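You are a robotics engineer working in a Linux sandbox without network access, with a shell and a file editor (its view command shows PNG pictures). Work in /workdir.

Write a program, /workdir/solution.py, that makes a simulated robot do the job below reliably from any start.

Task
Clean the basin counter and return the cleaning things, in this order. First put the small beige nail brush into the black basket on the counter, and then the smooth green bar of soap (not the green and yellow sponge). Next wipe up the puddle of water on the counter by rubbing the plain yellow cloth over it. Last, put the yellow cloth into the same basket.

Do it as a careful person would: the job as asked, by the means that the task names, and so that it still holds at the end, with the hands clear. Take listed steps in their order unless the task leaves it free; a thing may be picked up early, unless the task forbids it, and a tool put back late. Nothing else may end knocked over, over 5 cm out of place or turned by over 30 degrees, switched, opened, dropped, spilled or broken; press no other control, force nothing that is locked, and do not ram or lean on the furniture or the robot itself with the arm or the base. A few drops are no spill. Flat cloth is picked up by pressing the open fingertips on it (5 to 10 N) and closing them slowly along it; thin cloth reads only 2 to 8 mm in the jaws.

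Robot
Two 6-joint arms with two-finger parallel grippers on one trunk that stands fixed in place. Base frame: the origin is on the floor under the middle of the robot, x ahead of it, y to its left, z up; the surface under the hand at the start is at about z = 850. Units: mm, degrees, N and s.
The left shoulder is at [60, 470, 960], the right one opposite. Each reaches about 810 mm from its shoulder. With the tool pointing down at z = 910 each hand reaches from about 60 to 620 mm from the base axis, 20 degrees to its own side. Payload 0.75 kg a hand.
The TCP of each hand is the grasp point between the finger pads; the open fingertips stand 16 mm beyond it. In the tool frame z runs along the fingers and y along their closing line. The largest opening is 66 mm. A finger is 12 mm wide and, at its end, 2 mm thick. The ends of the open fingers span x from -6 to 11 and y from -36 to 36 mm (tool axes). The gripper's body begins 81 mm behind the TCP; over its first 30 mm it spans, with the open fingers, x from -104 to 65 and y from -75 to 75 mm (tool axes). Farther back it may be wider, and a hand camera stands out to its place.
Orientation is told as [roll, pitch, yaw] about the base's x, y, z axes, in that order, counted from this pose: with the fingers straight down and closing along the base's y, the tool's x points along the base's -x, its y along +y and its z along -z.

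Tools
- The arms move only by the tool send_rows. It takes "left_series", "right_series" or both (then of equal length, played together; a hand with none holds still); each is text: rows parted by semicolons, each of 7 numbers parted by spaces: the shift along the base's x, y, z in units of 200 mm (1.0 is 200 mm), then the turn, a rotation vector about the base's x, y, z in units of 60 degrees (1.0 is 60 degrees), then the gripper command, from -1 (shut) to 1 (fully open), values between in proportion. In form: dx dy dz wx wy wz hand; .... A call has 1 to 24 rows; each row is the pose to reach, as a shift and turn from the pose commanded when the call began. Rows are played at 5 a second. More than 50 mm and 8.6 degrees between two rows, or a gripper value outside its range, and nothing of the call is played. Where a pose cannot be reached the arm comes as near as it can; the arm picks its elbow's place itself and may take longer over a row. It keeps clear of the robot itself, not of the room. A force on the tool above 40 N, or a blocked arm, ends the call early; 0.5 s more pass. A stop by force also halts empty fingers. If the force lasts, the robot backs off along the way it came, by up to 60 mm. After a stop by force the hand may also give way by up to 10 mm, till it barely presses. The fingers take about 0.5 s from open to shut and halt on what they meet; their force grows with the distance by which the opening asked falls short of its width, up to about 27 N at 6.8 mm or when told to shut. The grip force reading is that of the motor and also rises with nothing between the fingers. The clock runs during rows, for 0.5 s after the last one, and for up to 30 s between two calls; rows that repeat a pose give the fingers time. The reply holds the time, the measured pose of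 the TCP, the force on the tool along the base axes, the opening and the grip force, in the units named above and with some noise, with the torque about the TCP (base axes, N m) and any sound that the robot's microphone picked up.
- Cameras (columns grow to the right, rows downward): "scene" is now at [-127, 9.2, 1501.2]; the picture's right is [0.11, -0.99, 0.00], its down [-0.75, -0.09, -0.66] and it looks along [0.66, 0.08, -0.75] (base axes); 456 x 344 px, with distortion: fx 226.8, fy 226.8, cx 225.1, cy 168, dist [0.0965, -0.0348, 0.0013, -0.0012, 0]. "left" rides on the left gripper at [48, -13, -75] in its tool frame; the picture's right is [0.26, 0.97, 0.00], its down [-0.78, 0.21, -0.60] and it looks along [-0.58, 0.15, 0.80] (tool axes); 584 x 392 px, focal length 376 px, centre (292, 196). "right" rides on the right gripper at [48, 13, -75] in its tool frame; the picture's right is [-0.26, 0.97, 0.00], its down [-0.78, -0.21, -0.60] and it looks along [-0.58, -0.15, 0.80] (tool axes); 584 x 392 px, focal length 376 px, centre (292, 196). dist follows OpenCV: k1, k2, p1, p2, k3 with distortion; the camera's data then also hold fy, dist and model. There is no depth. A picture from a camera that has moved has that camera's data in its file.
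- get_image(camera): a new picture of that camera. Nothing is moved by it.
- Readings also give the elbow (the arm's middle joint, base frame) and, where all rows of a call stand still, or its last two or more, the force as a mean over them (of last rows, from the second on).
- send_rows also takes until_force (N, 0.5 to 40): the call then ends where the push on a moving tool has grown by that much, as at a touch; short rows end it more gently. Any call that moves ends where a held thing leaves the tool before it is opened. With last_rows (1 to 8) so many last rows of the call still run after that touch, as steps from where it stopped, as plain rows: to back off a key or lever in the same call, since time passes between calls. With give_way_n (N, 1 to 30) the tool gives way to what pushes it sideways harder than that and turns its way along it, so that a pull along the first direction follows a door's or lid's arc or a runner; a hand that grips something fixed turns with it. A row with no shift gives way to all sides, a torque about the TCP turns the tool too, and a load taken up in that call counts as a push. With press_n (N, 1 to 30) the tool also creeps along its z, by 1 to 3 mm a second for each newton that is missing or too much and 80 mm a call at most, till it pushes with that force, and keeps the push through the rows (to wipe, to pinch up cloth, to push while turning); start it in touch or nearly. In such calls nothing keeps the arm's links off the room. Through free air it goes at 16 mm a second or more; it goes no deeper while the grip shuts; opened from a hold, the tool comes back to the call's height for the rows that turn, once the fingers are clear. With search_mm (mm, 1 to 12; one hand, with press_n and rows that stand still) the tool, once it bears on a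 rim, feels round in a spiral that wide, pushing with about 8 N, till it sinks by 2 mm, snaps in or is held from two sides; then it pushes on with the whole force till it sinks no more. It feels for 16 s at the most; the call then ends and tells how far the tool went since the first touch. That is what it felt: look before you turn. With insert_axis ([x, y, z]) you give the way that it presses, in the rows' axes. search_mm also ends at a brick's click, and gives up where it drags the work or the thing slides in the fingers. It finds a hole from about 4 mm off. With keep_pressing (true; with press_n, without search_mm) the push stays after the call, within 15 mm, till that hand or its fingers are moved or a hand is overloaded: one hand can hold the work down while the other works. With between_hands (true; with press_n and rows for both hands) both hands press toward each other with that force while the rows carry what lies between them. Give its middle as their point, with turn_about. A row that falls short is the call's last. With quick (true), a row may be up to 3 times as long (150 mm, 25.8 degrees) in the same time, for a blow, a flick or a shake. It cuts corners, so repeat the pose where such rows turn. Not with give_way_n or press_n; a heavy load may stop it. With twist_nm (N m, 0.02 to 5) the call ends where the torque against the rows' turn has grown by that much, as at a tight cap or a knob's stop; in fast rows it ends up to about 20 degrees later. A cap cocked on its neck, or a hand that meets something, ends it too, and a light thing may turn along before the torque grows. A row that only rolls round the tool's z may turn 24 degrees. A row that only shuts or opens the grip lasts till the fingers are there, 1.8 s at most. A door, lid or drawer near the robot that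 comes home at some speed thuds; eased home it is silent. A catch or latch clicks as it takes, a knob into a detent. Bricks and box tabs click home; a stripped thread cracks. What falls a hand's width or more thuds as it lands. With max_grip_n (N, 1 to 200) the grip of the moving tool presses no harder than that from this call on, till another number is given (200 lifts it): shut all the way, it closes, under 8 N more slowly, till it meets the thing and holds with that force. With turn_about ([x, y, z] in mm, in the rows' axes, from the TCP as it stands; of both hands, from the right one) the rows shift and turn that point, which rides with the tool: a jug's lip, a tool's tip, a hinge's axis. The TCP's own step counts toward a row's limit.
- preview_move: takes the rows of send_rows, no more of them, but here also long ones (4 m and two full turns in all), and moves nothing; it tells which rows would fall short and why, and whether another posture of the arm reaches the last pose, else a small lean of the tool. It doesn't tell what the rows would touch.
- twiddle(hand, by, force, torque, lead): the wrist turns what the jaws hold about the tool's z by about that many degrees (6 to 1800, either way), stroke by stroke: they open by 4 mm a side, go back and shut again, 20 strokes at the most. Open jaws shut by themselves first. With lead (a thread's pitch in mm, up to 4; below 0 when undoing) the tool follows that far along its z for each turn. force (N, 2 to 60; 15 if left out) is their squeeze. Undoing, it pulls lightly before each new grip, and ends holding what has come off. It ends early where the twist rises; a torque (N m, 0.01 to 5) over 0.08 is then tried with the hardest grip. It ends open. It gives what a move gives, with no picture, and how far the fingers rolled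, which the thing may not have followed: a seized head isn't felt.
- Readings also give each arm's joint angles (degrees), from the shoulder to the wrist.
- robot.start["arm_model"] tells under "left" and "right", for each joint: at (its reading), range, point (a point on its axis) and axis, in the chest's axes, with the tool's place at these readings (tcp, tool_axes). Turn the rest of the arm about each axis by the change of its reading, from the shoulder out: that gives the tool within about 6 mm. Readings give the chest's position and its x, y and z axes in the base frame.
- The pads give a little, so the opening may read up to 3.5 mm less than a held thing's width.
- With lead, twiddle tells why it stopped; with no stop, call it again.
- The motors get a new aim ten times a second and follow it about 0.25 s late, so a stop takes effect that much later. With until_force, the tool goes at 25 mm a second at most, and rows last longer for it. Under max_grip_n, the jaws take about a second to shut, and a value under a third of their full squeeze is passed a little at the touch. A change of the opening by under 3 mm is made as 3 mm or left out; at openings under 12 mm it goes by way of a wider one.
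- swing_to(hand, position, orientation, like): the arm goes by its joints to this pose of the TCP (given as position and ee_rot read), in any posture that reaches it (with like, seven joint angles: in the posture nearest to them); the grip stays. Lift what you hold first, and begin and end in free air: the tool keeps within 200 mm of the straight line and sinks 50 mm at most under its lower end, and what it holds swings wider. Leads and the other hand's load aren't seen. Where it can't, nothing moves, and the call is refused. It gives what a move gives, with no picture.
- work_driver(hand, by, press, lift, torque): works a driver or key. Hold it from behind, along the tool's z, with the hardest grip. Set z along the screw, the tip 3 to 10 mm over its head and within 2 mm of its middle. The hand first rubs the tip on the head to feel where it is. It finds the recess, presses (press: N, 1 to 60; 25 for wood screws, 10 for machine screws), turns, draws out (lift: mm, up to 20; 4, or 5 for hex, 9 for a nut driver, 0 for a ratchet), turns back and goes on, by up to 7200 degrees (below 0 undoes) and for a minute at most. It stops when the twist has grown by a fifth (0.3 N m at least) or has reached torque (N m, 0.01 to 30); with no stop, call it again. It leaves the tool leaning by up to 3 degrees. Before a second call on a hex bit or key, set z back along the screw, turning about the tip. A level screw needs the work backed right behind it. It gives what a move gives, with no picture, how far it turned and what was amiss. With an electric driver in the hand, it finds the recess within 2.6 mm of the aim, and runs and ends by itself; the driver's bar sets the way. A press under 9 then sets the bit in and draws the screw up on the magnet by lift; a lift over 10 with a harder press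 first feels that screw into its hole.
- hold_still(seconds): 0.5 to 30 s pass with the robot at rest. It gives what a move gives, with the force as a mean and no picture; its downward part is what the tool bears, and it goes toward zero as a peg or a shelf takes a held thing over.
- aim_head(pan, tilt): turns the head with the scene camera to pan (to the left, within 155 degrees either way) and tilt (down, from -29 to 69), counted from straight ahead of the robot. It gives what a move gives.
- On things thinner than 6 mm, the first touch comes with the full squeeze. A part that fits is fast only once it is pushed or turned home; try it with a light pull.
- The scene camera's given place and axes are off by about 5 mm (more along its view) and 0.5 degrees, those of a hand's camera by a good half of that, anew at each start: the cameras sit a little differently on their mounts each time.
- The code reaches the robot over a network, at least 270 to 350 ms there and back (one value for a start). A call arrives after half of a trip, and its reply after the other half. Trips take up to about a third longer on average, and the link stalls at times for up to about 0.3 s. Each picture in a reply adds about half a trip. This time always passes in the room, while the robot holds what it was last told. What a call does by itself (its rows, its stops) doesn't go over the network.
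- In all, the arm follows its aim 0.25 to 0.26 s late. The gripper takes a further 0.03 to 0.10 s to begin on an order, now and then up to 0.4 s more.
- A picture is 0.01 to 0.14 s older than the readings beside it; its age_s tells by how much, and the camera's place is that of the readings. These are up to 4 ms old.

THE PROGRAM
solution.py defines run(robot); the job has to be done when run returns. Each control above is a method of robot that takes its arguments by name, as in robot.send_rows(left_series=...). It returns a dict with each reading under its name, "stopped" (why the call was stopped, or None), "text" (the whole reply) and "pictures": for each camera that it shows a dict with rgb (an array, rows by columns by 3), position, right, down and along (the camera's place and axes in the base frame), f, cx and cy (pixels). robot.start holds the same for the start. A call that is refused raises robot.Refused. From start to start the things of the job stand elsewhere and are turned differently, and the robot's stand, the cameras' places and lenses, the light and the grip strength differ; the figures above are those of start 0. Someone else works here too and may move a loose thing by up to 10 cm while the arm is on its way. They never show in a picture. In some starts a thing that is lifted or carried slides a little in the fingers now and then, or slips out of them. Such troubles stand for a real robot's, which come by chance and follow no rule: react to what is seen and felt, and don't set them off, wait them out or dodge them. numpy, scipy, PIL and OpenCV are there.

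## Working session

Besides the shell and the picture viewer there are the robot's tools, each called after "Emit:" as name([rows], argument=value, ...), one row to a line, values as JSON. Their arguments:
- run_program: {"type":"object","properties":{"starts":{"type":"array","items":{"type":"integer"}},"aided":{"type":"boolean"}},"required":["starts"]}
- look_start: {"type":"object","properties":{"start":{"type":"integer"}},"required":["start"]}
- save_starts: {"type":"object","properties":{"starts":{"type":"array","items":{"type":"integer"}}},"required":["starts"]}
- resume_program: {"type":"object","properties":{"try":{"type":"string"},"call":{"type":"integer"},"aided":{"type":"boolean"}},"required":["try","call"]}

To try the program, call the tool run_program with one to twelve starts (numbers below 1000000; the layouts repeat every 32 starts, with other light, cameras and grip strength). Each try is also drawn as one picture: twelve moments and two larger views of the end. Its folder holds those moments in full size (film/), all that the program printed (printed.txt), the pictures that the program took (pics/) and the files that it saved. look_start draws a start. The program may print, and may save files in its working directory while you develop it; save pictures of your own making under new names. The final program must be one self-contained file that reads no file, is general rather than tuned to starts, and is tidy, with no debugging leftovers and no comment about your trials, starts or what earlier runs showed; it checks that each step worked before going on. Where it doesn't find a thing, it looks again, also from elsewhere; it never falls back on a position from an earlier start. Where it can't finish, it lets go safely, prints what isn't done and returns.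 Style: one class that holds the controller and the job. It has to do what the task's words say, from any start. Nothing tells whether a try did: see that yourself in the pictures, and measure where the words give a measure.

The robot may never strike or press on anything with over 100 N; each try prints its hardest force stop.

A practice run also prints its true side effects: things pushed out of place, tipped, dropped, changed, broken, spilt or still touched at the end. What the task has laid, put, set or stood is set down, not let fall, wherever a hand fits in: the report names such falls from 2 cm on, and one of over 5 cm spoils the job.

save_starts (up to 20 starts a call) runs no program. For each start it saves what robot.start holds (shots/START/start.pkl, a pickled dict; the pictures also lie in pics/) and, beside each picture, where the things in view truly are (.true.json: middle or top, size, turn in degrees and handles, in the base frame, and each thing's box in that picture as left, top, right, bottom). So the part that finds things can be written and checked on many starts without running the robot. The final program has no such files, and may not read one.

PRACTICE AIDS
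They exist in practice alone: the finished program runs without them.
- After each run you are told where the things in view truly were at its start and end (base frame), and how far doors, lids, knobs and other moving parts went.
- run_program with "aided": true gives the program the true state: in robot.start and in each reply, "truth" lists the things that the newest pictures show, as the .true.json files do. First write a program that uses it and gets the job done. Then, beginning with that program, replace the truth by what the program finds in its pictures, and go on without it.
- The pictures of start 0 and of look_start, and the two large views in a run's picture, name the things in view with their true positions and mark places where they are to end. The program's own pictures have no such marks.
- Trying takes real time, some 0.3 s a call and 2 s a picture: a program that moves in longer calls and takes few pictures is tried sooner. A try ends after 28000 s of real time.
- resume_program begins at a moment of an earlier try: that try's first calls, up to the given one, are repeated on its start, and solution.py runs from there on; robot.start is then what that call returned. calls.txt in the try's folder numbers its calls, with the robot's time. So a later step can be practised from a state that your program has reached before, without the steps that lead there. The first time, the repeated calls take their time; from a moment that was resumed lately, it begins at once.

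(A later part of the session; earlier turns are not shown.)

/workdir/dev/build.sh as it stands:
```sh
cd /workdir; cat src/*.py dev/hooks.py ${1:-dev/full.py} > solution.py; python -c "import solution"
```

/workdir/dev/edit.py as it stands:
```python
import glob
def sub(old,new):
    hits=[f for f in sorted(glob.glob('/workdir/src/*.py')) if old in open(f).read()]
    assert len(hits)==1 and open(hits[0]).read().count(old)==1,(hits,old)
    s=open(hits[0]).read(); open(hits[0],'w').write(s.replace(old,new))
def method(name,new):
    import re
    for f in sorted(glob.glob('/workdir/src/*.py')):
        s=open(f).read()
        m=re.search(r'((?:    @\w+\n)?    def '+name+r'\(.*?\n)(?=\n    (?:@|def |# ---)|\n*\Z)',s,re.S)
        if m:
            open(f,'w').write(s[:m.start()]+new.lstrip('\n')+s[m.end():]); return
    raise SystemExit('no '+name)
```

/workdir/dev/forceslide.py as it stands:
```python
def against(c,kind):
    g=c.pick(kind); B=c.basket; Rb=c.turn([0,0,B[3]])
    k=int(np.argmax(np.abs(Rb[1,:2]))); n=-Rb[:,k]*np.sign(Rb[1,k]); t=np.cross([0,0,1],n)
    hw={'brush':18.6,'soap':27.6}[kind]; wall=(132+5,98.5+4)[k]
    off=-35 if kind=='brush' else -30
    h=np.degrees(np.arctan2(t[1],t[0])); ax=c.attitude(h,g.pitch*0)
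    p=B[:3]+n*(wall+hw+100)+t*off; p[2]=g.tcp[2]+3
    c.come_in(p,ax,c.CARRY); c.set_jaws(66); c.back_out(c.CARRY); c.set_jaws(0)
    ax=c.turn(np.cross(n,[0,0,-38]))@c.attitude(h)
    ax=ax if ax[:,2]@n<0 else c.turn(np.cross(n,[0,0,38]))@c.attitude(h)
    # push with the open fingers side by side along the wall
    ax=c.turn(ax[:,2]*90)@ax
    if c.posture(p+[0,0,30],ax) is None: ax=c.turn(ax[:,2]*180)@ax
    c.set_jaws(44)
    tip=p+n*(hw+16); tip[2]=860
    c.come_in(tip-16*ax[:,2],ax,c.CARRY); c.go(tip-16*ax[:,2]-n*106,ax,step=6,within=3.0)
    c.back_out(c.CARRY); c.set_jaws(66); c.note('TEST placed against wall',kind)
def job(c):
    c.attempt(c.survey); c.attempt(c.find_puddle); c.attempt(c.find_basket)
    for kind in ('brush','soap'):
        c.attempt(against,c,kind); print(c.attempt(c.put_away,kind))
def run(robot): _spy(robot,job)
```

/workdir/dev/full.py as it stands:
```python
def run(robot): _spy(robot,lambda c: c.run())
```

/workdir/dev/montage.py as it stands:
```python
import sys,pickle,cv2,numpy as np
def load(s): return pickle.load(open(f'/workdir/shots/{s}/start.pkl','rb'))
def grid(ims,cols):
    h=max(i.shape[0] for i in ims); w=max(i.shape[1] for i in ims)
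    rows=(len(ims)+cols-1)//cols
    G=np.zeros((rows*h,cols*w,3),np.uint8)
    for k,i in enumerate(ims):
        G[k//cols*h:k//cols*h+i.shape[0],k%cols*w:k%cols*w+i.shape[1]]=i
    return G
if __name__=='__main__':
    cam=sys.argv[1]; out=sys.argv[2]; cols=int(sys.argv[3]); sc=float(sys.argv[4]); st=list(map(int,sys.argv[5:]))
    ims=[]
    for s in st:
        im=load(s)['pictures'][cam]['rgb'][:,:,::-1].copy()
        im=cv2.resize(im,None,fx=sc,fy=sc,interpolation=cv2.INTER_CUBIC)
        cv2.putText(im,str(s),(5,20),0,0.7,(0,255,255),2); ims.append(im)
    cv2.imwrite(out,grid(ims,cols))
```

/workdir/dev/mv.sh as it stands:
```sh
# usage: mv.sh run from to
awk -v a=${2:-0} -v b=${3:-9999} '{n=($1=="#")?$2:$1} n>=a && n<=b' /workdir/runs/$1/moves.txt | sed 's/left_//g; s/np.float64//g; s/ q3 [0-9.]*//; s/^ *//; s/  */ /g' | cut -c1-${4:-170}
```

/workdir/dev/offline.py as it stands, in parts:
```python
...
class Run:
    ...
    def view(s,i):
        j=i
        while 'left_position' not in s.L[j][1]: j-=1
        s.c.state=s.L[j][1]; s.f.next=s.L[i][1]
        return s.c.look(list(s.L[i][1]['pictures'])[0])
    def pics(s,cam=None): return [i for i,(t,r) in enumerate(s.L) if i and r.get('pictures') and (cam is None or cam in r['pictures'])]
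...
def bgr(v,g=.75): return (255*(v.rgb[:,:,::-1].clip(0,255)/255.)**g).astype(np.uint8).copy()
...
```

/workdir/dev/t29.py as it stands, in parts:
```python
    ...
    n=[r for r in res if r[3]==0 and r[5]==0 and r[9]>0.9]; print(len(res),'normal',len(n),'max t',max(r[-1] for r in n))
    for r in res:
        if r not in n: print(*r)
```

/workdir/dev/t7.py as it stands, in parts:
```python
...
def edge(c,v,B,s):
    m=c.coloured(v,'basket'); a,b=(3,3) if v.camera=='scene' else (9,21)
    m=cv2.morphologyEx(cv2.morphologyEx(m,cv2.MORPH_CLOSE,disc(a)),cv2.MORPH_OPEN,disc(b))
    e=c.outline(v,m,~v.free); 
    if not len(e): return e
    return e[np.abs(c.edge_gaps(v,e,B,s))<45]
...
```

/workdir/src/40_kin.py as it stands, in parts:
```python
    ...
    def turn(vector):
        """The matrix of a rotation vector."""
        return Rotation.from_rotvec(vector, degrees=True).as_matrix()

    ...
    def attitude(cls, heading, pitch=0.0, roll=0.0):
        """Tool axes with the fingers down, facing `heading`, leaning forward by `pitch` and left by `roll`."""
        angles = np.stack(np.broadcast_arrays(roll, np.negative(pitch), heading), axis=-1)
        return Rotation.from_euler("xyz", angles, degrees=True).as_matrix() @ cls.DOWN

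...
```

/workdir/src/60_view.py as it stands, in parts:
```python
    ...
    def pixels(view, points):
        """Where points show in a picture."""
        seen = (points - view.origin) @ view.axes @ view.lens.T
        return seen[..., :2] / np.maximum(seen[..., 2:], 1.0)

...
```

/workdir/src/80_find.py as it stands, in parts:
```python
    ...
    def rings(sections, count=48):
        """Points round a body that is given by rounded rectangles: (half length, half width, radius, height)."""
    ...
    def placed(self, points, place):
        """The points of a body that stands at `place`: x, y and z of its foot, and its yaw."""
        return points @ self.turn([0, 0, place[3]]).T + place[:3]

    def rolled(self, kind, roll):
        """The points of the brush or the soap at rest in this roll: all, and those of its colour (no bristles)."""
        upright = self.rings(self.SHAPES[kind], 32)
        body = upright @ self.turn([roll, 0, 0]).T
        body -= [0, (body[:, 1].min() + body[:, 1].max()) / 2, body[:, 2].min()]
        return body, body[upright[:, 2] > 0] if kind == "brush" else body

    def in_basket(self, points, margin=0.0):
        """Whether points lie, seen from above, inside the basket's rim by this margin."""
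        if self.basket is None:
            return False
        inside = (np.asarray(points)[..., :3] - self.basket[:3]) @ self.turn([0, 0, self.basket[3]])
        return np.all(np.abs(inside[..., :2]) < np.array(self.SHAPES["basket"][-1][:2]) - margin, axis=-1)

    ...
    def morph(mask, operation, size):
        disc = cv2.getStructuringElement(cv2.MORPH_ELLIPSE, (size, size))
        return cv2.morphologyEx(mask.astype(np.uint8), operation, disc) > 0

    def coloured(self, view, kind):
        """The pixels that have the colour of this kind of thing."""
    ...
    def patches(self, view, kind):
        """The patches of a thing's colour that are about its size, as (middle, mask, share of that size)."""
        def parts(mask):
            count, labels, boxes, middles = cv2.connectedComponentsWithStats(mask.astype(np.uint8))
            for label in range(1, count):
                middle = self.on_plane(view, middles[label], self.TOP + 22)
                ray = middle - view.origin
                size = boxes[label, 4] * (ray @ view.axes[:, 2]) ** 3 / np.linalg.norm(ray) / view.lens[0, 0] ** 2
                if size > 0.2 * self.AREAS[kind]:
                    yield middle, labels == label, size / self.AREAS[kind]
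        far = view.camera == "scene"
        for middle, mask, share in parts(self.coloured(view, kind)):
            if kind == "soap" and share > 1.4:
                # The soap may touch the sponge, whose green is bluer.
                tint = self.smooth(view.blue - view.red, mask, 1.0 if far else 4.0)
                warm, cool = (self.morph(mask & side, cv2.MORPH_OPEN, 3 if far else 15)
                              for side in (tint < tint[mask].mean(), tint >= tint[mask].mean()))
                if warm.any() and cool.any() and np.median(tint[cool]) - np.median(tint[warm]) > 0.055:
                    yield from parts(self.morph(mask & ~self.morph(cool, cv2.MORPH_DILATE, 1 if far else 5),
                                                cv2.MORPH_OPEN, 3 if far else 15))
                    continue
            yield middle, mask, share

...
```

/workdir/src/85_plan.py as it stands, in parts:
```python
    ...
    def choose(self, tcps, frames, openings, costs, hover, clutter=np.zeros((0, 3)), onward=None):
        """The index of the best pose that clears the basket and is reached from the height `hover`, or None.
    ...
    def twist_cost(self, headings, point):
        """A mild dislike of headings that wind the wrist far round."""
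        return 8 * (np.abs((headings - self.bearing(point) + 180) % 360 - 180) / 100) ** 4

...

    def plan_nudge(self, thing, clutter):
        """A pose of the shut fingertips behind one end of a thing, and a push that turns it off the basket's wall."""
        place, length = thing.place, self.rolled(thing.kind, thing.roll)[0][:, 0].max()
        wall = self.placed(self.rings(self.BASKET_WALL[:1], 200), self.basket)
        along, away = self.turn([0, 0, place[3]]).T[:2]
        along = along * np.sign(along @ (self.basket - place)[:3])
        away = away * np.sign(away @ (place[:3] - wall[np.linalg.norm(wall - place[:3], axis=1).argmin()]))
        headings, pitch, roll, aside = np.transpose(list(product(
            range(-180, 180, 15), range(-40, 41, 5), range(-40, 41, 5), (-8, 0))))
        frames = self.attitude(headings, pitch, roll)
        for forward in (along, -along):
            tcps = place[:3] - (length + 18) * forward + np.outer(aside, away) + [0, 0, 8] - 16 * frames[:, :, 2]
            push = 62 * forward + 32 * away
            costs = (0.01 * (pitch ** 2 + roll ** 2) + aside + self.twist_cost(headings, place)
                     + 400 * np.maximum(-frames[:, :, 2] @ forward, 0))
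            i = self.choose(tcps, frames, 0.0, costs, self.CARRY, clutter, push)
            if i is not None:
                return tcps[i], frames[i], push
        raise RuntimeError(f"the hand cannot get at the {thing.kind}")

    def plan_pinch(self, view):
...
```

```bash
cd /workdir && for s in 55 50; do echo == $s; grep -E "#.*(chosen|TEST|MISHAP|measure (b|s)|shift cloth)" runs/029_start$s/moves.txt | sed 's/np.float64//g; s/^ *//' | cut -c1-120; done
```

```text
== 55
# 35 measure brush ([430.6, 347.3, 850.0, -7.6], 0) 1.0 270 0
# 35 chosen ([437.6, 346.4, 872.8], [0.0, 0.0, -8.0], 'room', [103.0], 'open', 53, 'reach', 434, 'cost', 1)
# 69 TEST placed against wall brush
# 72 measure brush ([366.4, 533.4, 854.0, 2.3], 0) 0.54 313 0
# 72 chosen False
# 72 chosen ([297.7, 519.9, 873.4], [30.0, 35.0, -60.0], 'room', [15.0], 'open', 0, 'reach', 378, 'cost', 30)
# 88 measure brush ([383.3, 534.1, 854.0, 3.6], 0) 0.55 307 0
# 88 chosen False
# 88 chosen ([316.5, 518.1, 872.7], [35.0, 35.0, -45.0], 'room', [17.0], 'open', 0, 'reach', 432, 'cost', 29)
# 103 measure brush ([397.5, 534.8, 854.0, 2.8], 0) 0.53 294 0
# 103 chosen False
# 103 chosen ([330.6, 520.1, 873.1], [25.0, 40.0, -60.0], 'room', [15.0], 'open', 0, 'reach', 429, 'cost', 31)
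# 118 measure brush ([414.5, 535.6, 854.0, 3.0], 0) 0.55 279 0
# 118 chosen False
# 118 chosen ([480.9, 527.0, 872.6], [30.0, 40.0, -45.0], 'room', [14.0], 'open', 0, 'reach', 573, 'cost', 35)
# 132 measure brush ([383.2, 548.8, 854.0, 1.6], 0) 0.39 321 0
# 132 chosen False
# 132 chosen ([312.5, 534.9, 871.4], [40.0, -40.0, 15.0], 'room', [7.0], 'open', 0, 'reach', 387, 'cost', 68)
# 146 measure brush ([415.6, 534.1, 854.0, 6.2], 0) 0.56 269 0
# 146 chosen False
# 146 chosen ([350.8, 515.0, 872.6], [30.0, 40.0, -45.0], 'room', [22.0], 'open', 0, 'reach', 488, 'cost', 26)
# 161 measure brush ([430.5, 534.9, 854.0, 184.8], 0) 0.57 286 0
# 161 chosen False
# 161 chosen ([497.1, 529.8, 873.9], [25.0, 35.0, -45.0], 'room', [12.0], 'open', 0, 'reach', 573, 'cost', 35)
# 178 measure brush ([393.1, 533.7, 854.0, -2.8], 0) 0.54 312 0
# 178 chosen False
# 178 chosen ([325.7, 524.0, 871.4], [40.0, -40.0, 30.0], 'room', [15.0], 'open', 0, 'reach', 460, 'cost', 39)
# 193 MISHAP RuntimeError('the brush does not come to lie where it can be grasped')
# 200 measure brush ([407.4, 534.9, 854.0, 4.1], 0) 0.53 314 0
# 200 chosen False
# 200 chosen ([342.4, 518.2, 872.6], [30.0, 40.0, -45.0], 'room', [19.0], 'open', 0, 'reach', 480, 'cost', 28)
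# 215 measure brush ([419.6, 535.9, 854.0, 3.4], 0) 0.54 289 0
# 215 chosen False
# 215 chosen ([485.9, 527.8, 872.6], [30.0, 40.0, -45.0], 'room', [14.0], 'open', 0, 'reach', 576, 'cost', 38)
# 229 measure brush ([391.1, 534.9, 854.0, 0.6], 0) 0.57 304 0
# 229 chosen False
# 229 chosen ([323.7, 521.4, 871.4], [40.0, -40.0, 30.0], 'room', [18.0], 'open', 0, 'reach', 461, 'cost', 34)
# 244 measure brush ([405.2, 534.8, 854.0, 5.0], 0) 0.56 297 0
# 244 chosen False
# 244 chosen ([340.3, 517.1, 872.6], [30.0, 40.0, -45.0], 'room', [20.0], 'open', 0, 'reach', 480, 'cost', 27)
# 259 measure brush ([420.1, 535.6, 854.0, 4.2], 0) 0.55 286 0
# 259 chosen False
# 259 chosen ([487.1, 529.8, 873.8], [15.0, 40.0, -60.0], 'room', [9.0], 'open', 0, 'reach', 572, 'cost', 44)
# 273 measure brush ([386.3, 535.6, 854.0, 0.4], 0) 0.58 304 0
# 273 chosen False
# 273 chosen ([318.9, 522.3, 871.4], [40.0, -40.0, 30.0], 'room', [17.0], 'open', 0, 'reach', 458, 'cost', 36)
# 288 measure brush ([402.5, 534.7, 854.0, 5.2], 0) 0.55 294 0
# 288 chosen False
# 288 chosen ([337.6, 516.8, 872.6], [30.0, 40.0, -45.0], 'room', [20.0], 'open', 0, 'reach', 478, 'cost', 26)
# 303 measure brush ([417.5, 536.0, 854.0, 3.8], 0) 0.56 286 0
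# 303 chosen False
# 303 chosen ([483.8, 528.4, 872.6], [30.0, 40.0, -45.0], 'room', [13.0], 'open', 0, 'reach', 574, 'cost', 42)
# 318 MISHAP RuntimeError('the brush does not come to lie where it can be grasped')
# 325 measure brush ([383.0, 533.6, 854.0, -3.1], 0) 0.55 302 0
# 325 chosen False
# 325 chosen ([314.6, 525.0, 872.0], [35.0, -40.0, 30.0], 'room', [13.0], 'open', 0, 'reach', 417, 'cost', 39)
# 340 measure brush ([395.5, 534.7, 854.0, 3.1], 0) 0.54 299 0
# 340 chosen False
# 340 chosen ([328.7, 519.4, 872.7], [35.0, 35.0, -45.0], 'room', [17.0], 'open', 0, 'reach', 437, 'cost', 29)
# 355 measure brush ([407.4, 535.9, 854.0, 4.0], 0) 0.55 296 0
# 355 chosen False
# 355 chosen ([342.4, 519.4, 872.6], [30.0, 40.0, -45.0], 'room', [18.0], 'open', 0, 'reach', 480, 'cost', 29)
# 370 measure brush ([421.7, 537.3, 854.0, 2.3], 0) 0.56 279 0
# 370 chosen False
# 370 chosen ([488.0, 528.1, 872.6], [30.0, 40.0, -45.0], 'room', [14.0], 'open', 0, 'reach', 578, 'cost', 35)
# 384 measure brush ([391.1, 536.9, 854.0, 1.3], 0) 0.56 307 0
# 384 chosen False
# 384 chosen ([323.6, 522.7, 871.4], [40.0, -40.0, 30.0], 'room', [17.0], 'open', 0, 'reach', 460, 'cost', 35)
# 399 measure brush ([411.1, 534.5, 854.0, 7.2], 0) 0.56 293 0
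# 399 chosen False
# 399 chosen ([343.7, 522.7, 873.1], [25.0, 40.0, -60.0], 'room', [15.0], 'open', 0, 'reach', 435, 'cost', 24)
# 414 measure brush ([445.2, 534.6, 854.0, 187.8], 0) 0.55 287 0
# 414 chosen ([425.4, 516.8, 889.8], [40.0, -30.0, 22.0], 'room', [4.0], 'open', 65, 'reach', 476, 'cost', 157)
# 423 measure brush ([445.6, 535.2, 854.0, 7.3], 0) 0.56 325 0
# 423 chosen ([419.5, 516.4, 890.4], [40.0, -25.0, 21.0], 'room', [4.0], 'open', 65, 'reach', 479, 'cost', 164)
# 435 chosen ([351.8, 660.6, 915.5], [0.0, -10.0, 92.0], 'room', [25.0], 'open', 65, 'reach', 431, 'cost', -8)
# 437 MISHAP RuntimeError('the brush slipped out')
# 445 measure brush ([468.1, 552.8, 850.0, 11.5], 0) 1.0 260 0
# 445 chosen ([460.8, 537.3, 884.9], [40.0, -35.0, 18.0], 'room', [8.0], 'open', 64, 'reach', 464, 'cost', 117)
# 458 chosen ([350.5, 688.7, 907.8], [0.0, -20.0, 97.0], 'room', [23.0], 'open', 64, 'reach', 425, 'cost', -8)
# 477 measure soap ([579.1, 203.2, 850.0, -76.0], 0) 1.0 253 0
# 477 chosen ([580.6, 196.9, 867.7], [0.0, -10.0, -69.0], 'room', [200.0], 'open', 66, 'reach', 580, 'cost', 7)
# 507 TEST placed against wall soap
# 546 MISHAP RuntimeError('the soap is nowhere to be seen')
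# 587 MISHAP RuntimeError('the soap is nowhere to be seen')
# 628 MISHAP RuntimeError('the soap is nowhere to be seen')
# 669 MISHAP RuntimeError('the soap is nowhere to be seen')
# 710 MISHAP RuntimeError('the soap is nowhere to be seen')
# 751 MISHAP RuntimeError('the soap is nowhere to be seen')
# 792 MISHAP RuntimeError('the soap is nowhere to be seen')
== 50
# 35 measure brush ([322.1, 392.7, 850.0, -35.4], 0) 1.0 248 0
# 35 chosen ([322.3, 393.0, 872.8], [12.0, 0.0, -35.0], 'room', [23.0], 'open', 55, 'reach', 312, 'cost', 6)
# 52 MISHAP RuntimeError('a move was stopped (stopped in row 4 (left hand): the force on the tool passed its limit at 40
# 67 measure brush ([322.7, 396.8, 850.0, -38.0], 0) 1.0 246 0
# 67 chosen ([323.0, 397.1, 872.8], [12.0, 0.0, -38.0], 'room', [19.0], 'open', 55, 'reach', 309, 'cost', 8)
# 84 MISHAP RuntimeError('a move was stopped (stopped in row 6 (left hand): the force on the tool passed its limit at 42
# 99 measure brush ([321.8, 399.7, 850.0, -40.6], 0) 1.0 242 0
# 99 chosen ([326.0, 396.5, 873.1], [8.0, 20.0, -41.0], 'room', [21.0], 'open', 56, 'reach', 476, 'cost', 8)
# 130 TEST placed against wall brush
# 133 measure brush ([377.1, 494.3, 850.0, 2.7], 0) 0.56 248 0
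# 133 chosen False
# 133 chosen ([304.2, 490.0, 869.1], [25.0, 40.0, -90.0], 'room', [23.0], 'open', 0, 'reach', 341, 'cost', 21)
# 148 measure brush ([408.4, 493.7, 854.0, 5.8], 0) 0.52 246 0
# 148 chosen False
# 148 chosen ([332.6, 479.3, 871.4], [40.0, 40.0, -90.0], 'room', [21.0], 'open', 0, 'reach', 321, 'cost', 38)
# 163 measure brush ([416.8, 495.5, 854.0, 3.0], 0) 0.61 245 0
# 163 chosen False
# 163 chosen ([343.0, 483.1, 872.6], [30.0, 40.0, -90.0], 'room', [13.0], 'open', 0, 'reach', 336, 'cost', 42)
# 179 measure brush ([428.4, 496.9, 850.0, 2.1], 0) 0.62 230 0
# 179 chosen False
# 179 chosen ([494.1, 488.1, 869.4], [30.0, 35.0, -45.0], 'room', [8.0], 'open', 0, 'reach', 577, 'cost', 103)
# 196 measure brush ([394.0, 495.4, 854.0, 2.1], 0) 0.58 264 0
# 196 chosen False
# 196 chosen ([320.0, 492.1, 872.6], [30.0, 40.0, -90.0], 'room', [15.0], 'open', 0, 'reach', 327, 'cost', 31)
# 211 measure brush ([424.8, 496.4, 850.0, 3.0], 0) 0.49 239 0
# 211 chosen False
# 211 chosen ([490.5, 488.6, 869.4], [30.0, 35.0, -45.0], 'room', [7.0], 'open', 0, 'reach', 574, 'cost', 110)
# 227 measure brush ([392.7, 495.8, 854.0, 2.2], 0) 0.65 262 0
# 227 chosen False
# 227 chosen ([318.6, 492.4, 872.6], [30.0, 40.0, -90.0], 'room', [16.0], 'open', 0, 'reach', 327, 'cost', 30)
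# 242 measure brush ([419.6, 496.9, 854.0, 2.0], 0) 0.53 244 0
# 242 chosen False
# 242 chosen ([352.2, 481.7, 871.4], [40.0, 40.0, -45.0], 'room', [15.0], 'open', 0, 'reach', 505, 'cost', 39)
# 257 MISHAP RuntimeError('the brush does not come to lie where it can be grasped')
# 264 measure brush ([426.2, 495.8, 854.0, 2.4], 0) 0.49 269 0
# 264 chosen False
# 264 chosen ([491.9, 487.3, 873.4], [30.0, 35.0, -45.0], 'room', [6.0], 'open', 0, 'reach', 574, 'cost', 115)
# 281 measure brush ([393.5, 495.5, 854.0, 1.7], 0) 0.53 276 0
# 281 chosen False
# 281 chosen ([320.5, 491.9, 872.7], [35.0, 35.0, -75.0], 'room', [16.0], 'open', 0, 'reach', 347, 'cost', 25)
# 296 measure brush ([419.9, 496.8, 854.0, 2.2], 0) 0.47 245 0
# 296 chosen False
# 296 chosen ([351.7, 482.6, 872.6], [30.0, 40.0, -60.0], 'room', [15.0], 'open', 0, 'reach', 454, 'cost', 34)
# 311 measure brush ([431.4, 497.9, 850.0, 2.1], 0) 0.57 228 0
# 311 chosen False
# 311 chosen ([497.1, 489.0, 869.4], [30.0, 35.0, -45.0], 'room', [8.0], 'open', 0, 'reach', 579, 'cost', 101)
# 328 measure brush ([398.9, 496.6, 854.0, 182.0], 0) 0.56 261 0
# 328 chosen False
# 328 chosen ([329.1, 483.5, 873.1], [25.0, 40.0, -75.0], 'room', [19.0], 'open', 0, 'reach', 401, 'cost', 27)
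# 344 measure brush ([409.6, 496.8, 854.0, 1.9], 0) 0.59 243 0
# 344 chosen False
# 344 chosen ([339.7, 483.9, 873.1], [25.0, 40.0, -75.0], 'room', [15.0], 'open', 0, 'reach', 405, 'cost', 32)
# 360 measure brush ([422.9, 497.9, 850.0, 1.8], 0) 0.57 240 0
# 360 chosen False
# 360 chosen ([488.7, 488.7, 869.4], [30.0, 35.0, -45.0], 'room', [8.0], 'open', 0, 'reach', 573, 'cost', 100)
# 377 measure brush ([390.3, 496.5, 854.0, 2.2], 0) 0.55 277 0
# 377 chosen False
# 377 chosen ([317.3, 492.3, 872.7], [35.0, 35.0, -75.0], 'room', [17.0], 'open', 0, 'reach', 346, 'cost', 23)
# 392 MISHAP RuntimeError('the brush does not come to lie where it can be grasped')
# 399 measure brush ([416.9, 497.1, 850.0, 2.6], 0) 0.5 247 0
# 399 chosen False
# 399 chosen ([347.0, 483.3, 869.1], [25.0, 40.0, -75.0], 'room', [14.0], 'open', 0, 'reach', 411, 'cost', 35)
# 415 measure brush ([428.8, 498.4, 850.0, 2.2], 0) 0.58 232 0
# 415 chosen False
# 415 chosen ([494.5, 489.7, 869.4], [30.0, 35.0, -45.0], 'room', [9.0], 'open', 0, 'reach', 576, 'cost', 101)
# 432 measure brush ([394.3, 497.0, 854.0, 1.7], 0) 0.58 268 0
# 432 chosen False
# 432 chosen ([324.4, 484.3, 873.1], [25.0, 40.0, -75.0], 'room', [20.0], 'open', 0, 'reach', 399, 'cost', 26)
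# 447 measure brush ([405.6, 497.7, 854.0, 1.9], 0) 0.61 246 0
# 447 chosen False
# 447 chosen ([335.8, 484.7, 873.1], [25.0, 40.0, -75.0], 'room', [17.0], 'open', 0, 'reach', 403, 'cost', 29)
# 462 measure brush ([416.5, 497.8, 854.0, 2.2], 0) 0.61 240 0
# 462 chosen False
# 462 chosen ([348.3, 483.5, 872.6], [30.0, 40.0, -60.0], 'room', [16.0], 'open', 0, 'reach', 452, 'cost', 33)
# 477 measure brush ([427.1, 498.5, 850.0, 1.9], 0) 0.6 235 0
# 477 chosen False
# 477 chosen ([492.8, 489.5, 869.4], [30.0, 35.0, -45.0], 'room', [8.0], 'open', 0, 'reach', 575, 'cost', 101)
# 494 measure brush ([394.8, 497.2, 854.0, 1.9], 0) 0.55 264 0
# 494 chosen False
# 494 chosen ([325.0, 484.3, 873.1], [25.0, 40.0, -75.0], 'room', [20.0], 'open', 0, 'reach', 399, 'cost', 26)
# 509 measure brush ([407.9, 498.0, 850.0, 2.2], 0) 0.49 256 0
# 509 chosen False
# 509 chosen ([338.1, 484.7, 869.1], [25.0, 40.0, -75.0], 'room', [18.0], 'open', 0, 'reach', 406, 'cost', 28)
# 525 MISHAP RuntimeError('the brush does not come to lie where it can be grasped')
# 532 measure brush ([419.1, 497.7, 850.0, 2.6], 0) 0.5 243 0
# 532 chosen False
# 532 chosen ([352.1, 483.3, 869.1], [25.0, 40.0, -60.0], 'room', [15.0], 'open', 0, 'reach', 468, 'cost', 30)
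# 547 measure brush ([428.7, 498.7, 850.0, 2.5], 0) 0.57 231 0
# 547 chosen False
# 547 chosen ([494.4, 490.3, 869.4], [30.0, 35.0, -45.0], 'room', [8.0], 'open', 0, 'reach', 576, 'cost', 103)
# 563 measure brush ([395.9, 497.8, 854.0, 1.8], 0) 0.71 262 0
# 563 chosen False
# 563 chosen ([326.0, 485.0, 873.1], [25.0, 40.0, -75.0], 'room', [19.0], 'open', 0, 'reach', 399, 'cost', 27)
# 579 measure brush ([407.3, 498.2, 854.0, 2.0], 0) 0.59 252 0
# 579 chosen False
# 579 chosen ([337.5, 485.2, 873.1], [25.0, 40.0, -75.0], 'room', [16.0], 'open', 0, 'reach', 403, 'cost', 30)
# 594 measure brush ([421.0, 498.9, 850.0, 1.9], 0) 0.57 238 0
# 594 chosen False
# 594 chosen ([354.0, 485.3, 869.1], [25.0, 40.0, -60.0], 'room', [14.0], 'open', 0, 'reach', 468, 'cost', 32)
# 609 measure brush ([435.1, 499.3, 850.0, 2.2], 0) 0.57 225 0
# 609 chosen False
# 609 chosen ([500.9, 490.6, 869.4], [30.0, 35.0, -45.0], 'room', [8.0], 'open', 0, 'reach', 581, 'cost', 106)
# 625 measure brush ([389.4, 493.7, 884.9, 2.0], 0) 0.54 264 0
# 625 chosen False
# 625 chosen ([319.7, 481.8, 905.1], [5.0, -40.0, 60.0], 'room', [16.0], 'open', 0, 'reach', 367, 'cost', 23)
# 639 measure brush ([400.7, 497.9, 850.0, 1.4], 0) 0.5 277 0
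# 639 chosen False
# 639 chosen ([330.8, 485.6, 869.1], [25.0, 40.0, -75.0], 'room', [20.0], 'open', 0, 'reach', 403, 'cost', 26)
# 655 MISHAP RuntimeError('the brush does not come to lie where it can be grasped')
# 662 measure brush ([412.4, 497.3, 854.0, 2.2], 0) 0.49 258 0
# 662 chosen False
# 662 chosen ([344.1, 483.0, 872.6], [30.0, 40.0, -60.0], 'room', [16.0], 'open', 0, 'reach', 450, 'cost', 31)
# 677 measure brush ([419.0, 499.0, 854.0, 1.9], 0) 0.61 247 0
# 677 chosen False
# 677 chosen ([350.8, 485.1, 872.6], [30.0, 40.0, -60.0], 'room', [14.0], 'open', 0, 'reach', 452, 'cost', 36)
# 692 measure brush ([430.9, 499.4, 850.0, 2.0], 0) 0.56 232 0
# 692 chosen False
# 692 chosen ([496.6, 490.5, 869.4], [30.0, 35.0, -45.0], 'room', [9.0], 'open', 0, 'reach', 578, 'cost', 104)
# 709 measure brush ([397.2, 498.2, 854.0, 2.0], 0) 0.57 263 0
# 709 chosen False
# 709 chosen ([327.3, 485.2, 873.1], [25.0, 40.0, -75.0], 'room', [20.0], 'open', 0, 'reach', 399, 'cost', 26)
# 725 measure brush ([410.0, 498.7, 854.0, 2.1], 0) 0.56 247 0
# 725 chosen False
# 725 chosen ([340.2, 485.5, 873.1], [25.0, 40.0, -75.0], 'room', [15.0], 'open', 0, 'reach', 404, 'cost', 32)
# 741 measure brush ([422.6, 499.2, 854.0, 2.1], 0) 0.52 254 0
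# 741 chosen False
# 741 chosen ([488.3, 490.3, 873.4], [30.0, 35.0, -45.0], 'room', [6.0], 'open', 0, 'reach', 569, 'cost', 113)
# 757 measure brush ([387.2, 498.1, 854.0, 2.6], 0) 0.64 270 0
# 757 chosen False
# 757 chosen ([314.1, 493.5, 872.7], [35.0, 35.0, -75.0], 'room', [20.0], 'open', 0, 'reach', 345, 'cost', 21)
# 772 measure brush ([411.1, 499.0, 854.0, 2.2], 0) 0.55 242 0
# 772 chosen False
# 772 chosen ([342.9, 484.8, 872.6], [30.0, 40.0, -60.0], 'room', [16.0], 'open', 0, 'reach', 449, 'cost', 33)
# 787 MISHAP RuntimeError('the brush does not come to lie where it can be grasped')
# 794 measure brush ([418.1, 498.5, 854.0, 2.4], 0) 0.44 286 0
# 794 chosen False
# 794 chosen ([349.9, 484.1, 872.6], [30.0, 40.0, -60.0], 'room', [16.0], 'open', 0, 'reach', 453, 'cost', 32)
# 809 measure brush ([427.3, 500.1, 850.0, 2.1], 0) 0.57 238 0
# 809 chosen False
# 809 chosen ([493.0, 491.3, 869.4], [30.0, 35.0, -45.0], 'room', [8.0], 'open', 0, 'reach', 574, 'cost', 103)
# 826 measure brush ([397.0, 499.2, 854.0, 181.8], 0) 0.67 268 0
# 826 chosen False
# 826 chosen ([327.1, 486.3, 873.1], [25.0, 40.0, -75.0], 'room', [19.0], 'open', 0, 'reach', 398, 'cost', 27)
# 842 measure brush ([411.4, 499.8, 850.0, 2.0], 0) 0.53 252 0
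# 842 chosen False
# 842 chosen ([341.5, 486.7, 869.1], [25.0, 40.0, -75.0], 'room', [17.0], 'open', 0, 'reach', 406, 'cost', 30)
# 857 measure brush ([424.8, 500.3, 850.0, 2.0], 0) 0.55 233 0
# 857 chosen False
# 857 chosen ([490.5, 491.3, 869.4], [30.0, 35.0, -45.0], 'room', [8.0], 'open', 0, 'reach', 573, 'cost', 102)
# 874 measure brush ([392.8, 499.1, 854.0, 182.1], 0) 0.57 268 0
# 874 chosen False
# 874 chosen ([321.3, 494.0, 872.6], [30.0, 40.0, -75.0], 'room', [16.0], 'open', 0, 'reach', 378, 'cost', 25)
# 892 measure brush ([420.0, 500.4, 850.0, 2.0], 0) 0.54 242 0
# 892 chosen False
# 892 chosen ([353.0, 486.7, 869.1], [25.0, 40.0, -60.0], 'room', [15.0], 'open', 0, 'reach', 466, 'cost', 31)
# 907 measure brush ([433.6, 500.9, 850.0, 2.1], 0) 0.55 231 0
# 907 chosen False
# 907 chosen ([499.3, 492.0, 869.4], [30.0, 35.0, -45.0], 'room', [8.0], 'open', 0, 'reach', 579, 'cost', 105)
# 924 MISHAP RuntimeError('the brush does not come to lie where it can be grasped')
# 931 measure brush ([398.5, 498.6, 854.0, 182.2], 0) 0.45 311 0
# 931 chosen False
# 931 chosen ([328.3, 493.3, 873.1], [25.0, 40.0, -75.0], 'room', [15.0], 'open', 0, 'reach', 394, 'cost', 26)
# 946 measure brush ([424.0, 500.8, 850.0, 2.3], 0) 0.55 233 0
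# 946 chosen False
# 946 chosen ([489.7, 492.2, 869.4], [30.0, 35.0, -45.0], 'room', [8.0], 'open', 0, 'reach', 572, 'cost', 102)
# 963 measure brush ([391.5, 499.6, 854.0, 182.2], 0) 0.57 268 0
# 963 chosen False
# 963 chosen ([318.5, 495.4, 872.7], [35.0, 35.0, -75.0], 'room', [16.0], 'open', 0, 'reach', 344, 'cost', 24)
# 979 measure brush ([416.9, 500.9, 850.0, 2.3], 0) 0.55 241 0
# 979 chosen False
# 979 chosen ([348.7, 486.5, 868.6], [30.0, 40.0, -60.0], 'room', [16.0], 'open', 0, 'reach', 453, 'cost', 31)
# 994 measure brush ([430.3, 501.6, 850.0, 1.9], 0) 0.59 232 0
# 994 chosen False
# 994 chosen ([496.0, 492.5, 869.4], [30.0, 35.0, -45.0], 'room', [9.0], 'open', 0, 'reach', 576, 'cost', 98)
# 1010 measure brush ([396.6, 500.0, 854.0, 181.9], 0) 0.55 262 0
# 1010 chosen False
# 1010 chosen ([326.7, 487.1, 873.1], [25.0, 40.0, -75.0], 'room', [20.0], 'open', 0, 'reach', 398, 'cost', 26)
# 1026 measure brush ([406.8, 500.8, 854.0, 1.9], 0) 0.6 244 0
# 1026 chosen False
# 1026 chosen ([336.9, 487.9, 873.1], [25.0, 40.0, -75.0], 'room', [16.0], 'open', 0, 'reach', 401, 'cost', 30)
# 1042 measure brush ([420.1, 500.8, 854.0, 2.0], 0) 0.53 246 0
# 1042 chosen False
# 1042 chosen ([351.9, 486.8, 872.6], [30.0, 40.0, -60.0], 'room', [15.0], 'open', 0, 'reach', 451, 'cost', 34)
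# 1057 MISHAP RuntimeError('the brush does not come to lie where it can be grasped')
# 1060 measure soap ([608.8, 232.4, 850.0, -64.6], 0) 0.88 254 0
# 1060 chosen ([608.4, 233.2, 868.3], [-0.0, -15.0, -65.0], 'room', [159.0], 'open', 66, 'reach', 572, 'cost', 20)
# 1063 chosen ([457.1, 266.8, 870.0], [0.0, 0.0, -15.0], 'room', [119.0], 'open', 66, 'reach', 487, 'cost', -31)
# 1080 shift cloth [457. 267. 885.] [397. 297. 885.] 138.0
# 1091 measure soap ([607.4, 232.7, 850.0, -61.1], 0) 1.0 250 0
# 1091 chosen ([607.0, 233.5, 868.3], [0.0, -15.0, -61.0], 'room', [159.0], 'open', 66, 'reach', 568, 'cost', 2)
# 1122 TEST placed against wall soap
# 1125 measure soap ([387.4, 488.5, 850.0, -3.0], 0) 1.0 257 0
# 1125 chosen False
# 1125 chosen ([318.3, 492.8, 870.0], [30.0, 30.0, -90.0], 'room', [17.0], 'open', 0, 'reach', 295, 'cost', 19)
# 1140 measure soap ([429.2, 484.2, 850.0, 6.7], 0) 1.0 247 0
# 1140 chosen ([408.6, 477.1, 874.8], [12.0, -40.0, 21.0], 'room', [10.0], 'open', 66, 'reach', 322, 'cost', 87)
# 1153 chosen ([426.9, 643.0, 897.5], [0.0, -20.0, -0.0], 'room', [19.0], 'open', 66, 'reach', 408, 'cost', -3)
# 1154 MISHAP RuntimeError('a move was stopped (stopped in row 12 (left hand): the held thing left the tool; the command
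# 1178 measure soap ([374.6, 629.7, 854.0, 46.9], 0) 0.72 263 0
# 1178 chosen ([380.4, 635.5, 873.4], [4.0, 15.0, 47.0], 'room', [17.0], 'open', 66, 'reach', 542, 'cost', 9)
# 1191 chosen ([379.2, 718.0, 877.2], [0.0, 10.0, 0.0], 'room', [23.0], 'open', 66, 'reach', 540, 'cost', 6)
```

```bash
cd /workdir/dev && cat > t34.py <<'EOF'
from offline import *
R=Run('/workdir/runs/029_start55'); c=R.c; c.basket=R.st['basket']; ims=[]; P=np.array([380,551,865.])
for i in R.pics():
    if not 507<i<546: continue
    v=R.view(i); u=c.pixels(v,P)
    if not (0<u[0]<v.rgb.shape[1] and 0<u[1]<v.rgb.shape[0]) or not v.free[int(u[1]),int(u[0])]: continue
    info=[]
    for m,mask,share in c.patches(v,'soap'):
        if np.linalg.norm(m-P)<60:
            far=v.camera=='scene'
            around=c.morph(mask,cv2.MORPH_DILATE,11 if far else 51)&~mask&v.free&(v.light>-0.95)
            info.append((round(share,2),'light',round(float(np.percentile(v.light[mask],90)),2),'tint',round(float(np.median((v.blue-v.red)[mask])),3),'gr',round(float(v.counter[around].mean()),2)))
    print(i,v.camera,info)
    r=25 if v.camera=='scene' else 90
    im=cv2.resize(cv2.getRectSubPix(bgr(v),(2*r,2*r),tuple(map(float,u))),(200,200)); cv2.putText(im,str(i),(3,14),0,.45,(0,255,255),1); ims.append(im)
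cv2.imwrite('m1.png',grid(ims[:12],6))
EOF
python t34.py
```

```text
508 scene [(np.float64(1.28), 'light', -0.17, 'tint', 0.062, 'gr', 0.82)]
510 left [(np.float64(0.28), 'light', -0.94, 'tint', -0.032, 'gr', 0.0)]
514 scene [(np.float64(1.27), 'light', -0.19, 'tint', 0.062, 'gr', 0.8)]
516 left [(np.float64(0.3), 'light', -0.84, 'tint', -0.017, 'gr', 0.0)]
520 scene [(np.float64(1.31), 'light', -0.21, 'tint', 0.055, 'gr', 0.79)]
522 left [(np.float64(0.29), 'light', -0.9, 'tint', -0.033, 'gr', 0.0)]
524 scene [(np.float64(1.35), 'light', -0.14, 'tint', 0.05, 'gr', 0.85)]
526 left [(np.float64(0.32), 'light', -0.89, 'tint', -0.036, 'gr', 0.0)]
528 left []
530 left [(np.float64(1.07), 'light', 0.01, 'tint', 0.076, 'gr', 0.79)]
532 left [(np.float64(0.3), 'light', -0.92, 'tint', -0.024, 'gr', 0.0)]
542 left []
544 left [(np.float64(0.41), 'light', -0.8, 'tint', -0.018, 'gr', 0.0)]
```

View /workdir/dev/m1.png

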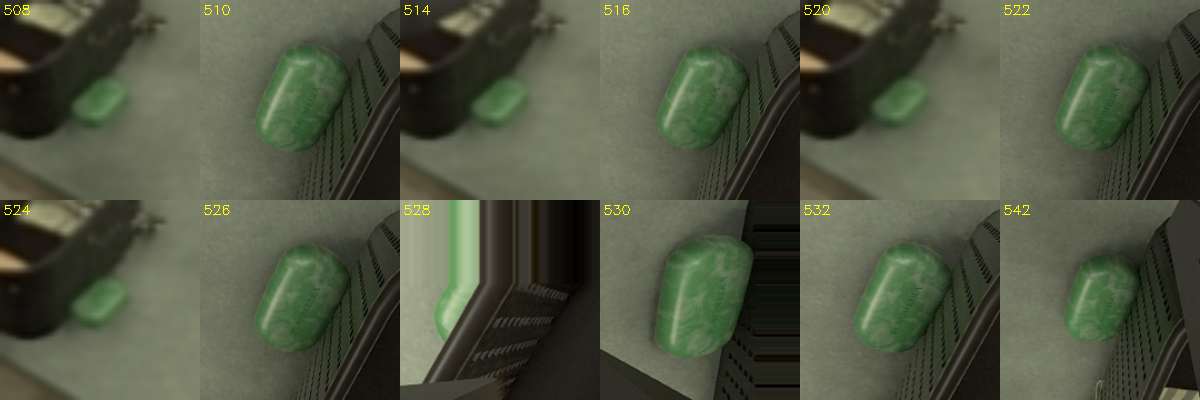

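```bash
cd /workdir/dev && cat > t35.py <<'EOF'
from offline import *
ims=[]
for d,i,kind,P in (('029_start55',510,'soap',(380,551)),('029_start55',72,'brush',(366,533)),('029_start55',414,'brush',(445,534)),('029_start50',133,'brush',(377,494)),('029_start50',1125,'soap',(387,488)),('029_start50',1178,'soap',(374,630))):
    R=Run('/workdir/runs/'+d); c=R.c; v=R.view(i); u=tuple(map(float,c.pixels(v,np.r_[P,865.])))
    m=c.coloured(v,kind); col=np.zeros(v.rgb.shape,np.uint8)
    for lo,cc in ((-1.6,(255,0,0)),(-1.1,(255,255,0)),(-0.9,(0,255,0)),(-0.7,(0,255,255)),(-0.5,(0,128,255)),(-0.3,(0,0,255)),(0,(255,255,255))): col[m&(v.light>lo)]=cc
    ims.append(np.vstack([cv2.resize(cv2.getRectSubPix(a,(170,170),u),(200,200),interpolation=cv2.INTER_NEAREST) for a in (bgr(v),col)]))
cv2.imwrite('m1.png',np.hstack(ims))
EOF
python t35.py
```

```text
(no output)
```

View /workdir/dev/m1.png

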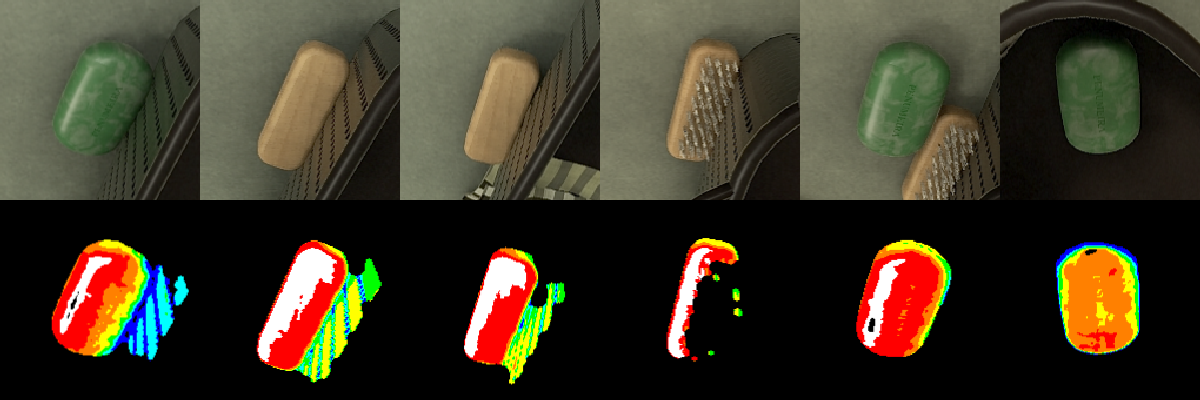

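```bash
cd /workdir && cat > dev/e33.py <<'EOF'
import sys; sys.path.insert(0,'dev')
from edit import *
sub('''        for middle, mask, share in parts(self.coloured(view, kind)):
            if kind == "soap" and share > 1.4:
''','''        for middle, mask, share in parts(self.coloured(view, kind)):
            if kind != "cloth" and not far and self.in_basket(middle, -50) and not self.in_basket(middle, 38):
                # The basket's wall mirrors what lies beside it, more darkly.
                bright = self.morph(mask & (view.light > np.percentile(view.light[mask], 90) - 0.7), cv2.MORPH_OPEN, 5)
                yield from parts(self.morph(bright, cv2.MORPH_CLOSE, 11))
                continue
            if kind == "soap" and share > 1.4:
''')
method('plan_nudge','''
    def plan_nudge(self, thing, clutter):
        """A pose of the shut fingertips behind one end of a thing, and a push along it, away from the counter's edge."""
        place, length = thing.place, self.rolled(thing.kind, thing.roll)[0][:, 0].max()
        wall = self.placed(self.rings(self.BASKET_WALL[:1], 200), self.basket)
        along, to_wall = self.turn([0, 0, place[3]]).T[:2]
        along = along * np.sign(along @ [1, -0.4, 0])
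        to_wall = to_wall * np.sign(to_wall @ (wall[np.linalg.norm(wall - place[:3], axis=1).argmin()] - place[:3]))
        headings, pitch, roll, aside = np.transpose(list(product(
            range(-180, 180, 15), range(-40, 41, 5), range(-40, 41, 5), (0, 6, 12))))
        frames = self.attitude(headings, pitch, roll)
        for forward in (along, -along):
            tcps = place[:3] - (length + 18) * forward + np.outer(aside, to_wall) + [0, 0, 8] - 16 * frames[:, :, 2]
            costs = (0.01 * (pitch ** 2 + roll ** 2) - 3 * aside + self.twist_cost(headings, place)
                     + 400 * np.maximum(-frames[:, :, 2] @ forward, 0))
            i = self.choose(tcps, frames, 0.0, costs, self.CARRY, clutter, 80 * forward)
            if i is not None:
                return tcps[i], frames[i], 80 * forward
        raise RuntimeError(f"the hand cannot get at the {thing.kind}")
''')
EOF
python dev/e33.py; cd dev; python t34.py | head -4; python - <<'EOF'
import re
s=open('t29.py').read().replace("for r in res:\n        if r not in n: print(*r)","""import pickle; pickle.dump(res,open('t29.pkl','wb'))
    for d in ('029_start50','029_start55'):
        print(d,np.percentile([r[9] for r in res if r[0]==d and r[5] is not None],[0,10,50,90]),'none',sum(r[5] is None for r in res if r[0]==d))
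    for r in res:
        if r[0][:3]!='029' and (r[9] or 0)<0.55 and r[0]!='021_start37': print(*r)""")
open('t29.py','w').write(s)
EOF
OMP_NUM_THREADS=1 python t29.py
```

```text
508 scene [(np.float64(1.28), 'light', -0.17, 'tint', 0.062, 'gr', 0.82)]
510 left [(np.float64(0.99), 'light', 0.06, 'tint', 0.071, 'gr', 0.77)]
514 scene [(np.float64(1.27), 'light', -0.19, 'tint', 0.062, 'gr', 0.8)]
516 left [(np.float64(1.0), 'light', 0.07, 'tint', 0.07, 'gr', 0.71)]
312 normal 88 max t 0.3
029_start50 [0.38  0.468 0.5   0.596] none 0
029_start55 [0.5   0.64  0.66  0.834] none 0
021_start35 49 brush 178 868.0 0 850 [-3, 3] 8 0.47 1.6
022_start39 48 brush 180 871.0 180 854 [-5, 3] 1 0.49 3.4
022_start39 117 brush 180 871.0 0 854 [-9, -2] 0 0.45 2.4
022_start39 119 brush 180 871.0 0 854 [-7, -5] 2 0.48 3.2
026_start61 54 brush 180 868.0 0 850 [4, 1] -1 0.53 2.8
026_start61 84 brush 90 868.0 0 850 [3, 3] 1 0.53 1.8
026_start61 94 brush 90 868.0 77 850 [4, 3] 0 0.43 1.8
027_start55 62 brush 179 868.0 0 850 [2, 1] 1 0.49 2.8
027_start61 100 brush 90 868.0 0 850 [4, 3] 1 0.54 1.8
027_start62 62 brush 180 867.0 0 850 [1, 9] -5 0.32 1.4
```

```bash
cd /workdir && sed -i 's/^def job(c):/def job(c):\n    c.TRIES=2/; s/-n\*106/-n*101/' dev/forceslide.py && sh dev/build.sh dev/forceslide.py && cat > dev/brief.sh <<'EOF'
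# usage: brief.sh run_start [pattern]  -- compact notes
grep -E "#.*(${2:-TEST|MISHAP|measure (b|s)|shift cloth})" /workdir/runs/$1/moves.txt | sed 's/np.float64//g; s/^ *# //; s/\.[0-9]\([],]\)/\1/g; s/RuntimeError//; s/measure //' | cut -c1-90 | head -${3:-30}
EOF
```

```text
(no output)
```

Emit:
run_program(starts=[55,58], aided=true)

```text
start 55: the program ran to its end; ended at 799 s after 355 calls; force stops 0; side effects: basket was pushed out of place; dirty cloth was laid on the spill, not wiped over it; picture: runs/030_start55/film.png
truly, at the start (base frame, mm): nail brush middle [428.0, 347.0, 867.0], turned -8.0 degrees; cleaning basket top [402.0, 659.0, 854.0], turned -178.0 degrees; bar of soap middle [576.0, 203.0, 865.0], turned 105.0 degrees; yellow duster middle [417.0, 218.0, 865.0], its own corners [[361.0, 211.0, 851.0], [428.0, 220.0, 851.0], [545.0, 197.0, 852.0], [392.0, 318.0, 852.0]], 42% lying open; cleaning basket middle [402.0, 659.0, 923.0], turned -178.0 degrees
truly, at the end (base frame, mm): nail brush middle [270.0, 478.0, 871.0], turned 83.0 degrees; cleaning basket top [340.0, 497.0, 854.0], turned 173.0 degrees; bar of soap middle [342.0, 475.0, 869.0], turned -91.0 degrees; yellow duster middle [447.0, 192.0, 864.0], its own corners [[374.0, 153.0, 851.0], [455.0, 199.0, 851.0], [576.0, 217.0, 851.0], [383.0, 274.0, 852.0]], 44% lying open; cleaning basket middle [340.0, 497.0, 923.0], turned 173.0 degrees; checked cloth middle [473.0, 467.0, 868.0], its own corners [[390.0, 380.0, 864.0], [423.0, 585.0, 855.0], [452.0, 553.0, 856.0], [415.0, 371.0, 892.0]], 45% lying open
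truly, parts that move: top left drawer slides from 0 (shut) to 420 (open) mm: 0 at the start, 0 to 0 on the way, 0 at the end; room light switch turns from 8 (shut) to -8 (open) degrees: -8 at the start, -8 to -8 on the way, -8 at the end; mirror light switch turns from 8 (shut) to -8 (open) degrees: -8 at the start, -8 to -8 on the way, -8 at the end; washer water valve turns from 0 (shut) to 90 (open) degrees: -0 at the start, -0 to -0 on the way, -0 at the end; fan switch turns from 8 (shut) to -8 (open) degrees: 8 at the start, 8 to 8 on the way, 8 at the end; left cupboard door turns from 0 (shut) to 100 (open) degrees: 0 at the start, 0 to 0 on the way, 0 at the end
Mishap: the fingers missed the brush.
True
True

start 58: the program ran to its end; ended at 580 s after 256 calls; force stops 0; side effects: sponge was pushed out of place; dirty cloth was laid on the spill, not wiped over it; picture: runs/030_start58/film.png
truly, at the start (base frame, mm): nail brush middle [460.0, 431.0, 867.0], turned 145.0 degrees; cleaning basket top [403.0, 665.0, 854.0], turned -179.0 degrees; bar of soap middle [632.0, 234.0, 865.0], turned -120.0 degrees; yellow duster middle [417.0, 268.0, 865.0], its own corners [[361.0, 261.0, 851.0], [428.0, 270.0, 851.0], [545.0, 247.0, 852.0], [392.0, 368.0, 852.0]], 42% lying open; cleaning basket middle [403.0, 665.0, 923.0], turned -179.0 degrees; sponge middle [580.0, 370.0, 866.0]
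truly, at the end (base frame, mm): nail brush middle [350.0, 694.0, 871.0], turned -89.0 degrees; cleaning basket top [404.0, 666.0, 854.0], turned -179.0 degrees; bar of soap middle [422.0, 629.0, 869.0], turned -85.0 degrees; yellow duster middle [412.0, 282.0, 861.0], its own corners [[359.0, 266.0, 851.0], [430.0, 258.0, 851.0], [537.0, 234.0, 851.0], [399.0, 384.0, 852.0]], 47% lying open; cleaning basket middle [404.0, 666.0, 923.0], turned -179.0 degrees; checked cloth middle [539.0, 656.0, 869.0], its own corners [[496.0, 556.0, 872.0], [481.0, 764.0, 855.0], [516.0, 747.0, 858.0], [494.0, 552.0, 887.0]], 43% lying open
truly, parts that move: top left drawer slides from 0 (shut) to 420 (open) mm: 0 at the start, 0 to 0 on the way, 0 at the end; fan switch turns from 8 (shut) to -8 (open) degrees: 8 at the start, 8 to 8 on the way, 8 at the end; basin tap turns from 0 (shut) to 90 (open) degrees: 0 at the start, 0 to 0 on the way, 0 at the end; mirror light switch turns from 8 (shut) to -8 (open) degrees: -8 at the start, -8 to -8 on the way, -8 at the end; middle left drawer slides from 0 (shut) to 420 (open) mm: 0 at the start, 0 to 0 on the way, 0 at the end; washer water valve turns from 0 (shut) to 90 (open) degrees: -0 at the start, -0 to -0 on the way, -0 at the end; room light switch turns from 8 (shut) to -8 (open) degrees: -8 at the start, -8 to -8 on the way, -8 at the end
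True
True
```

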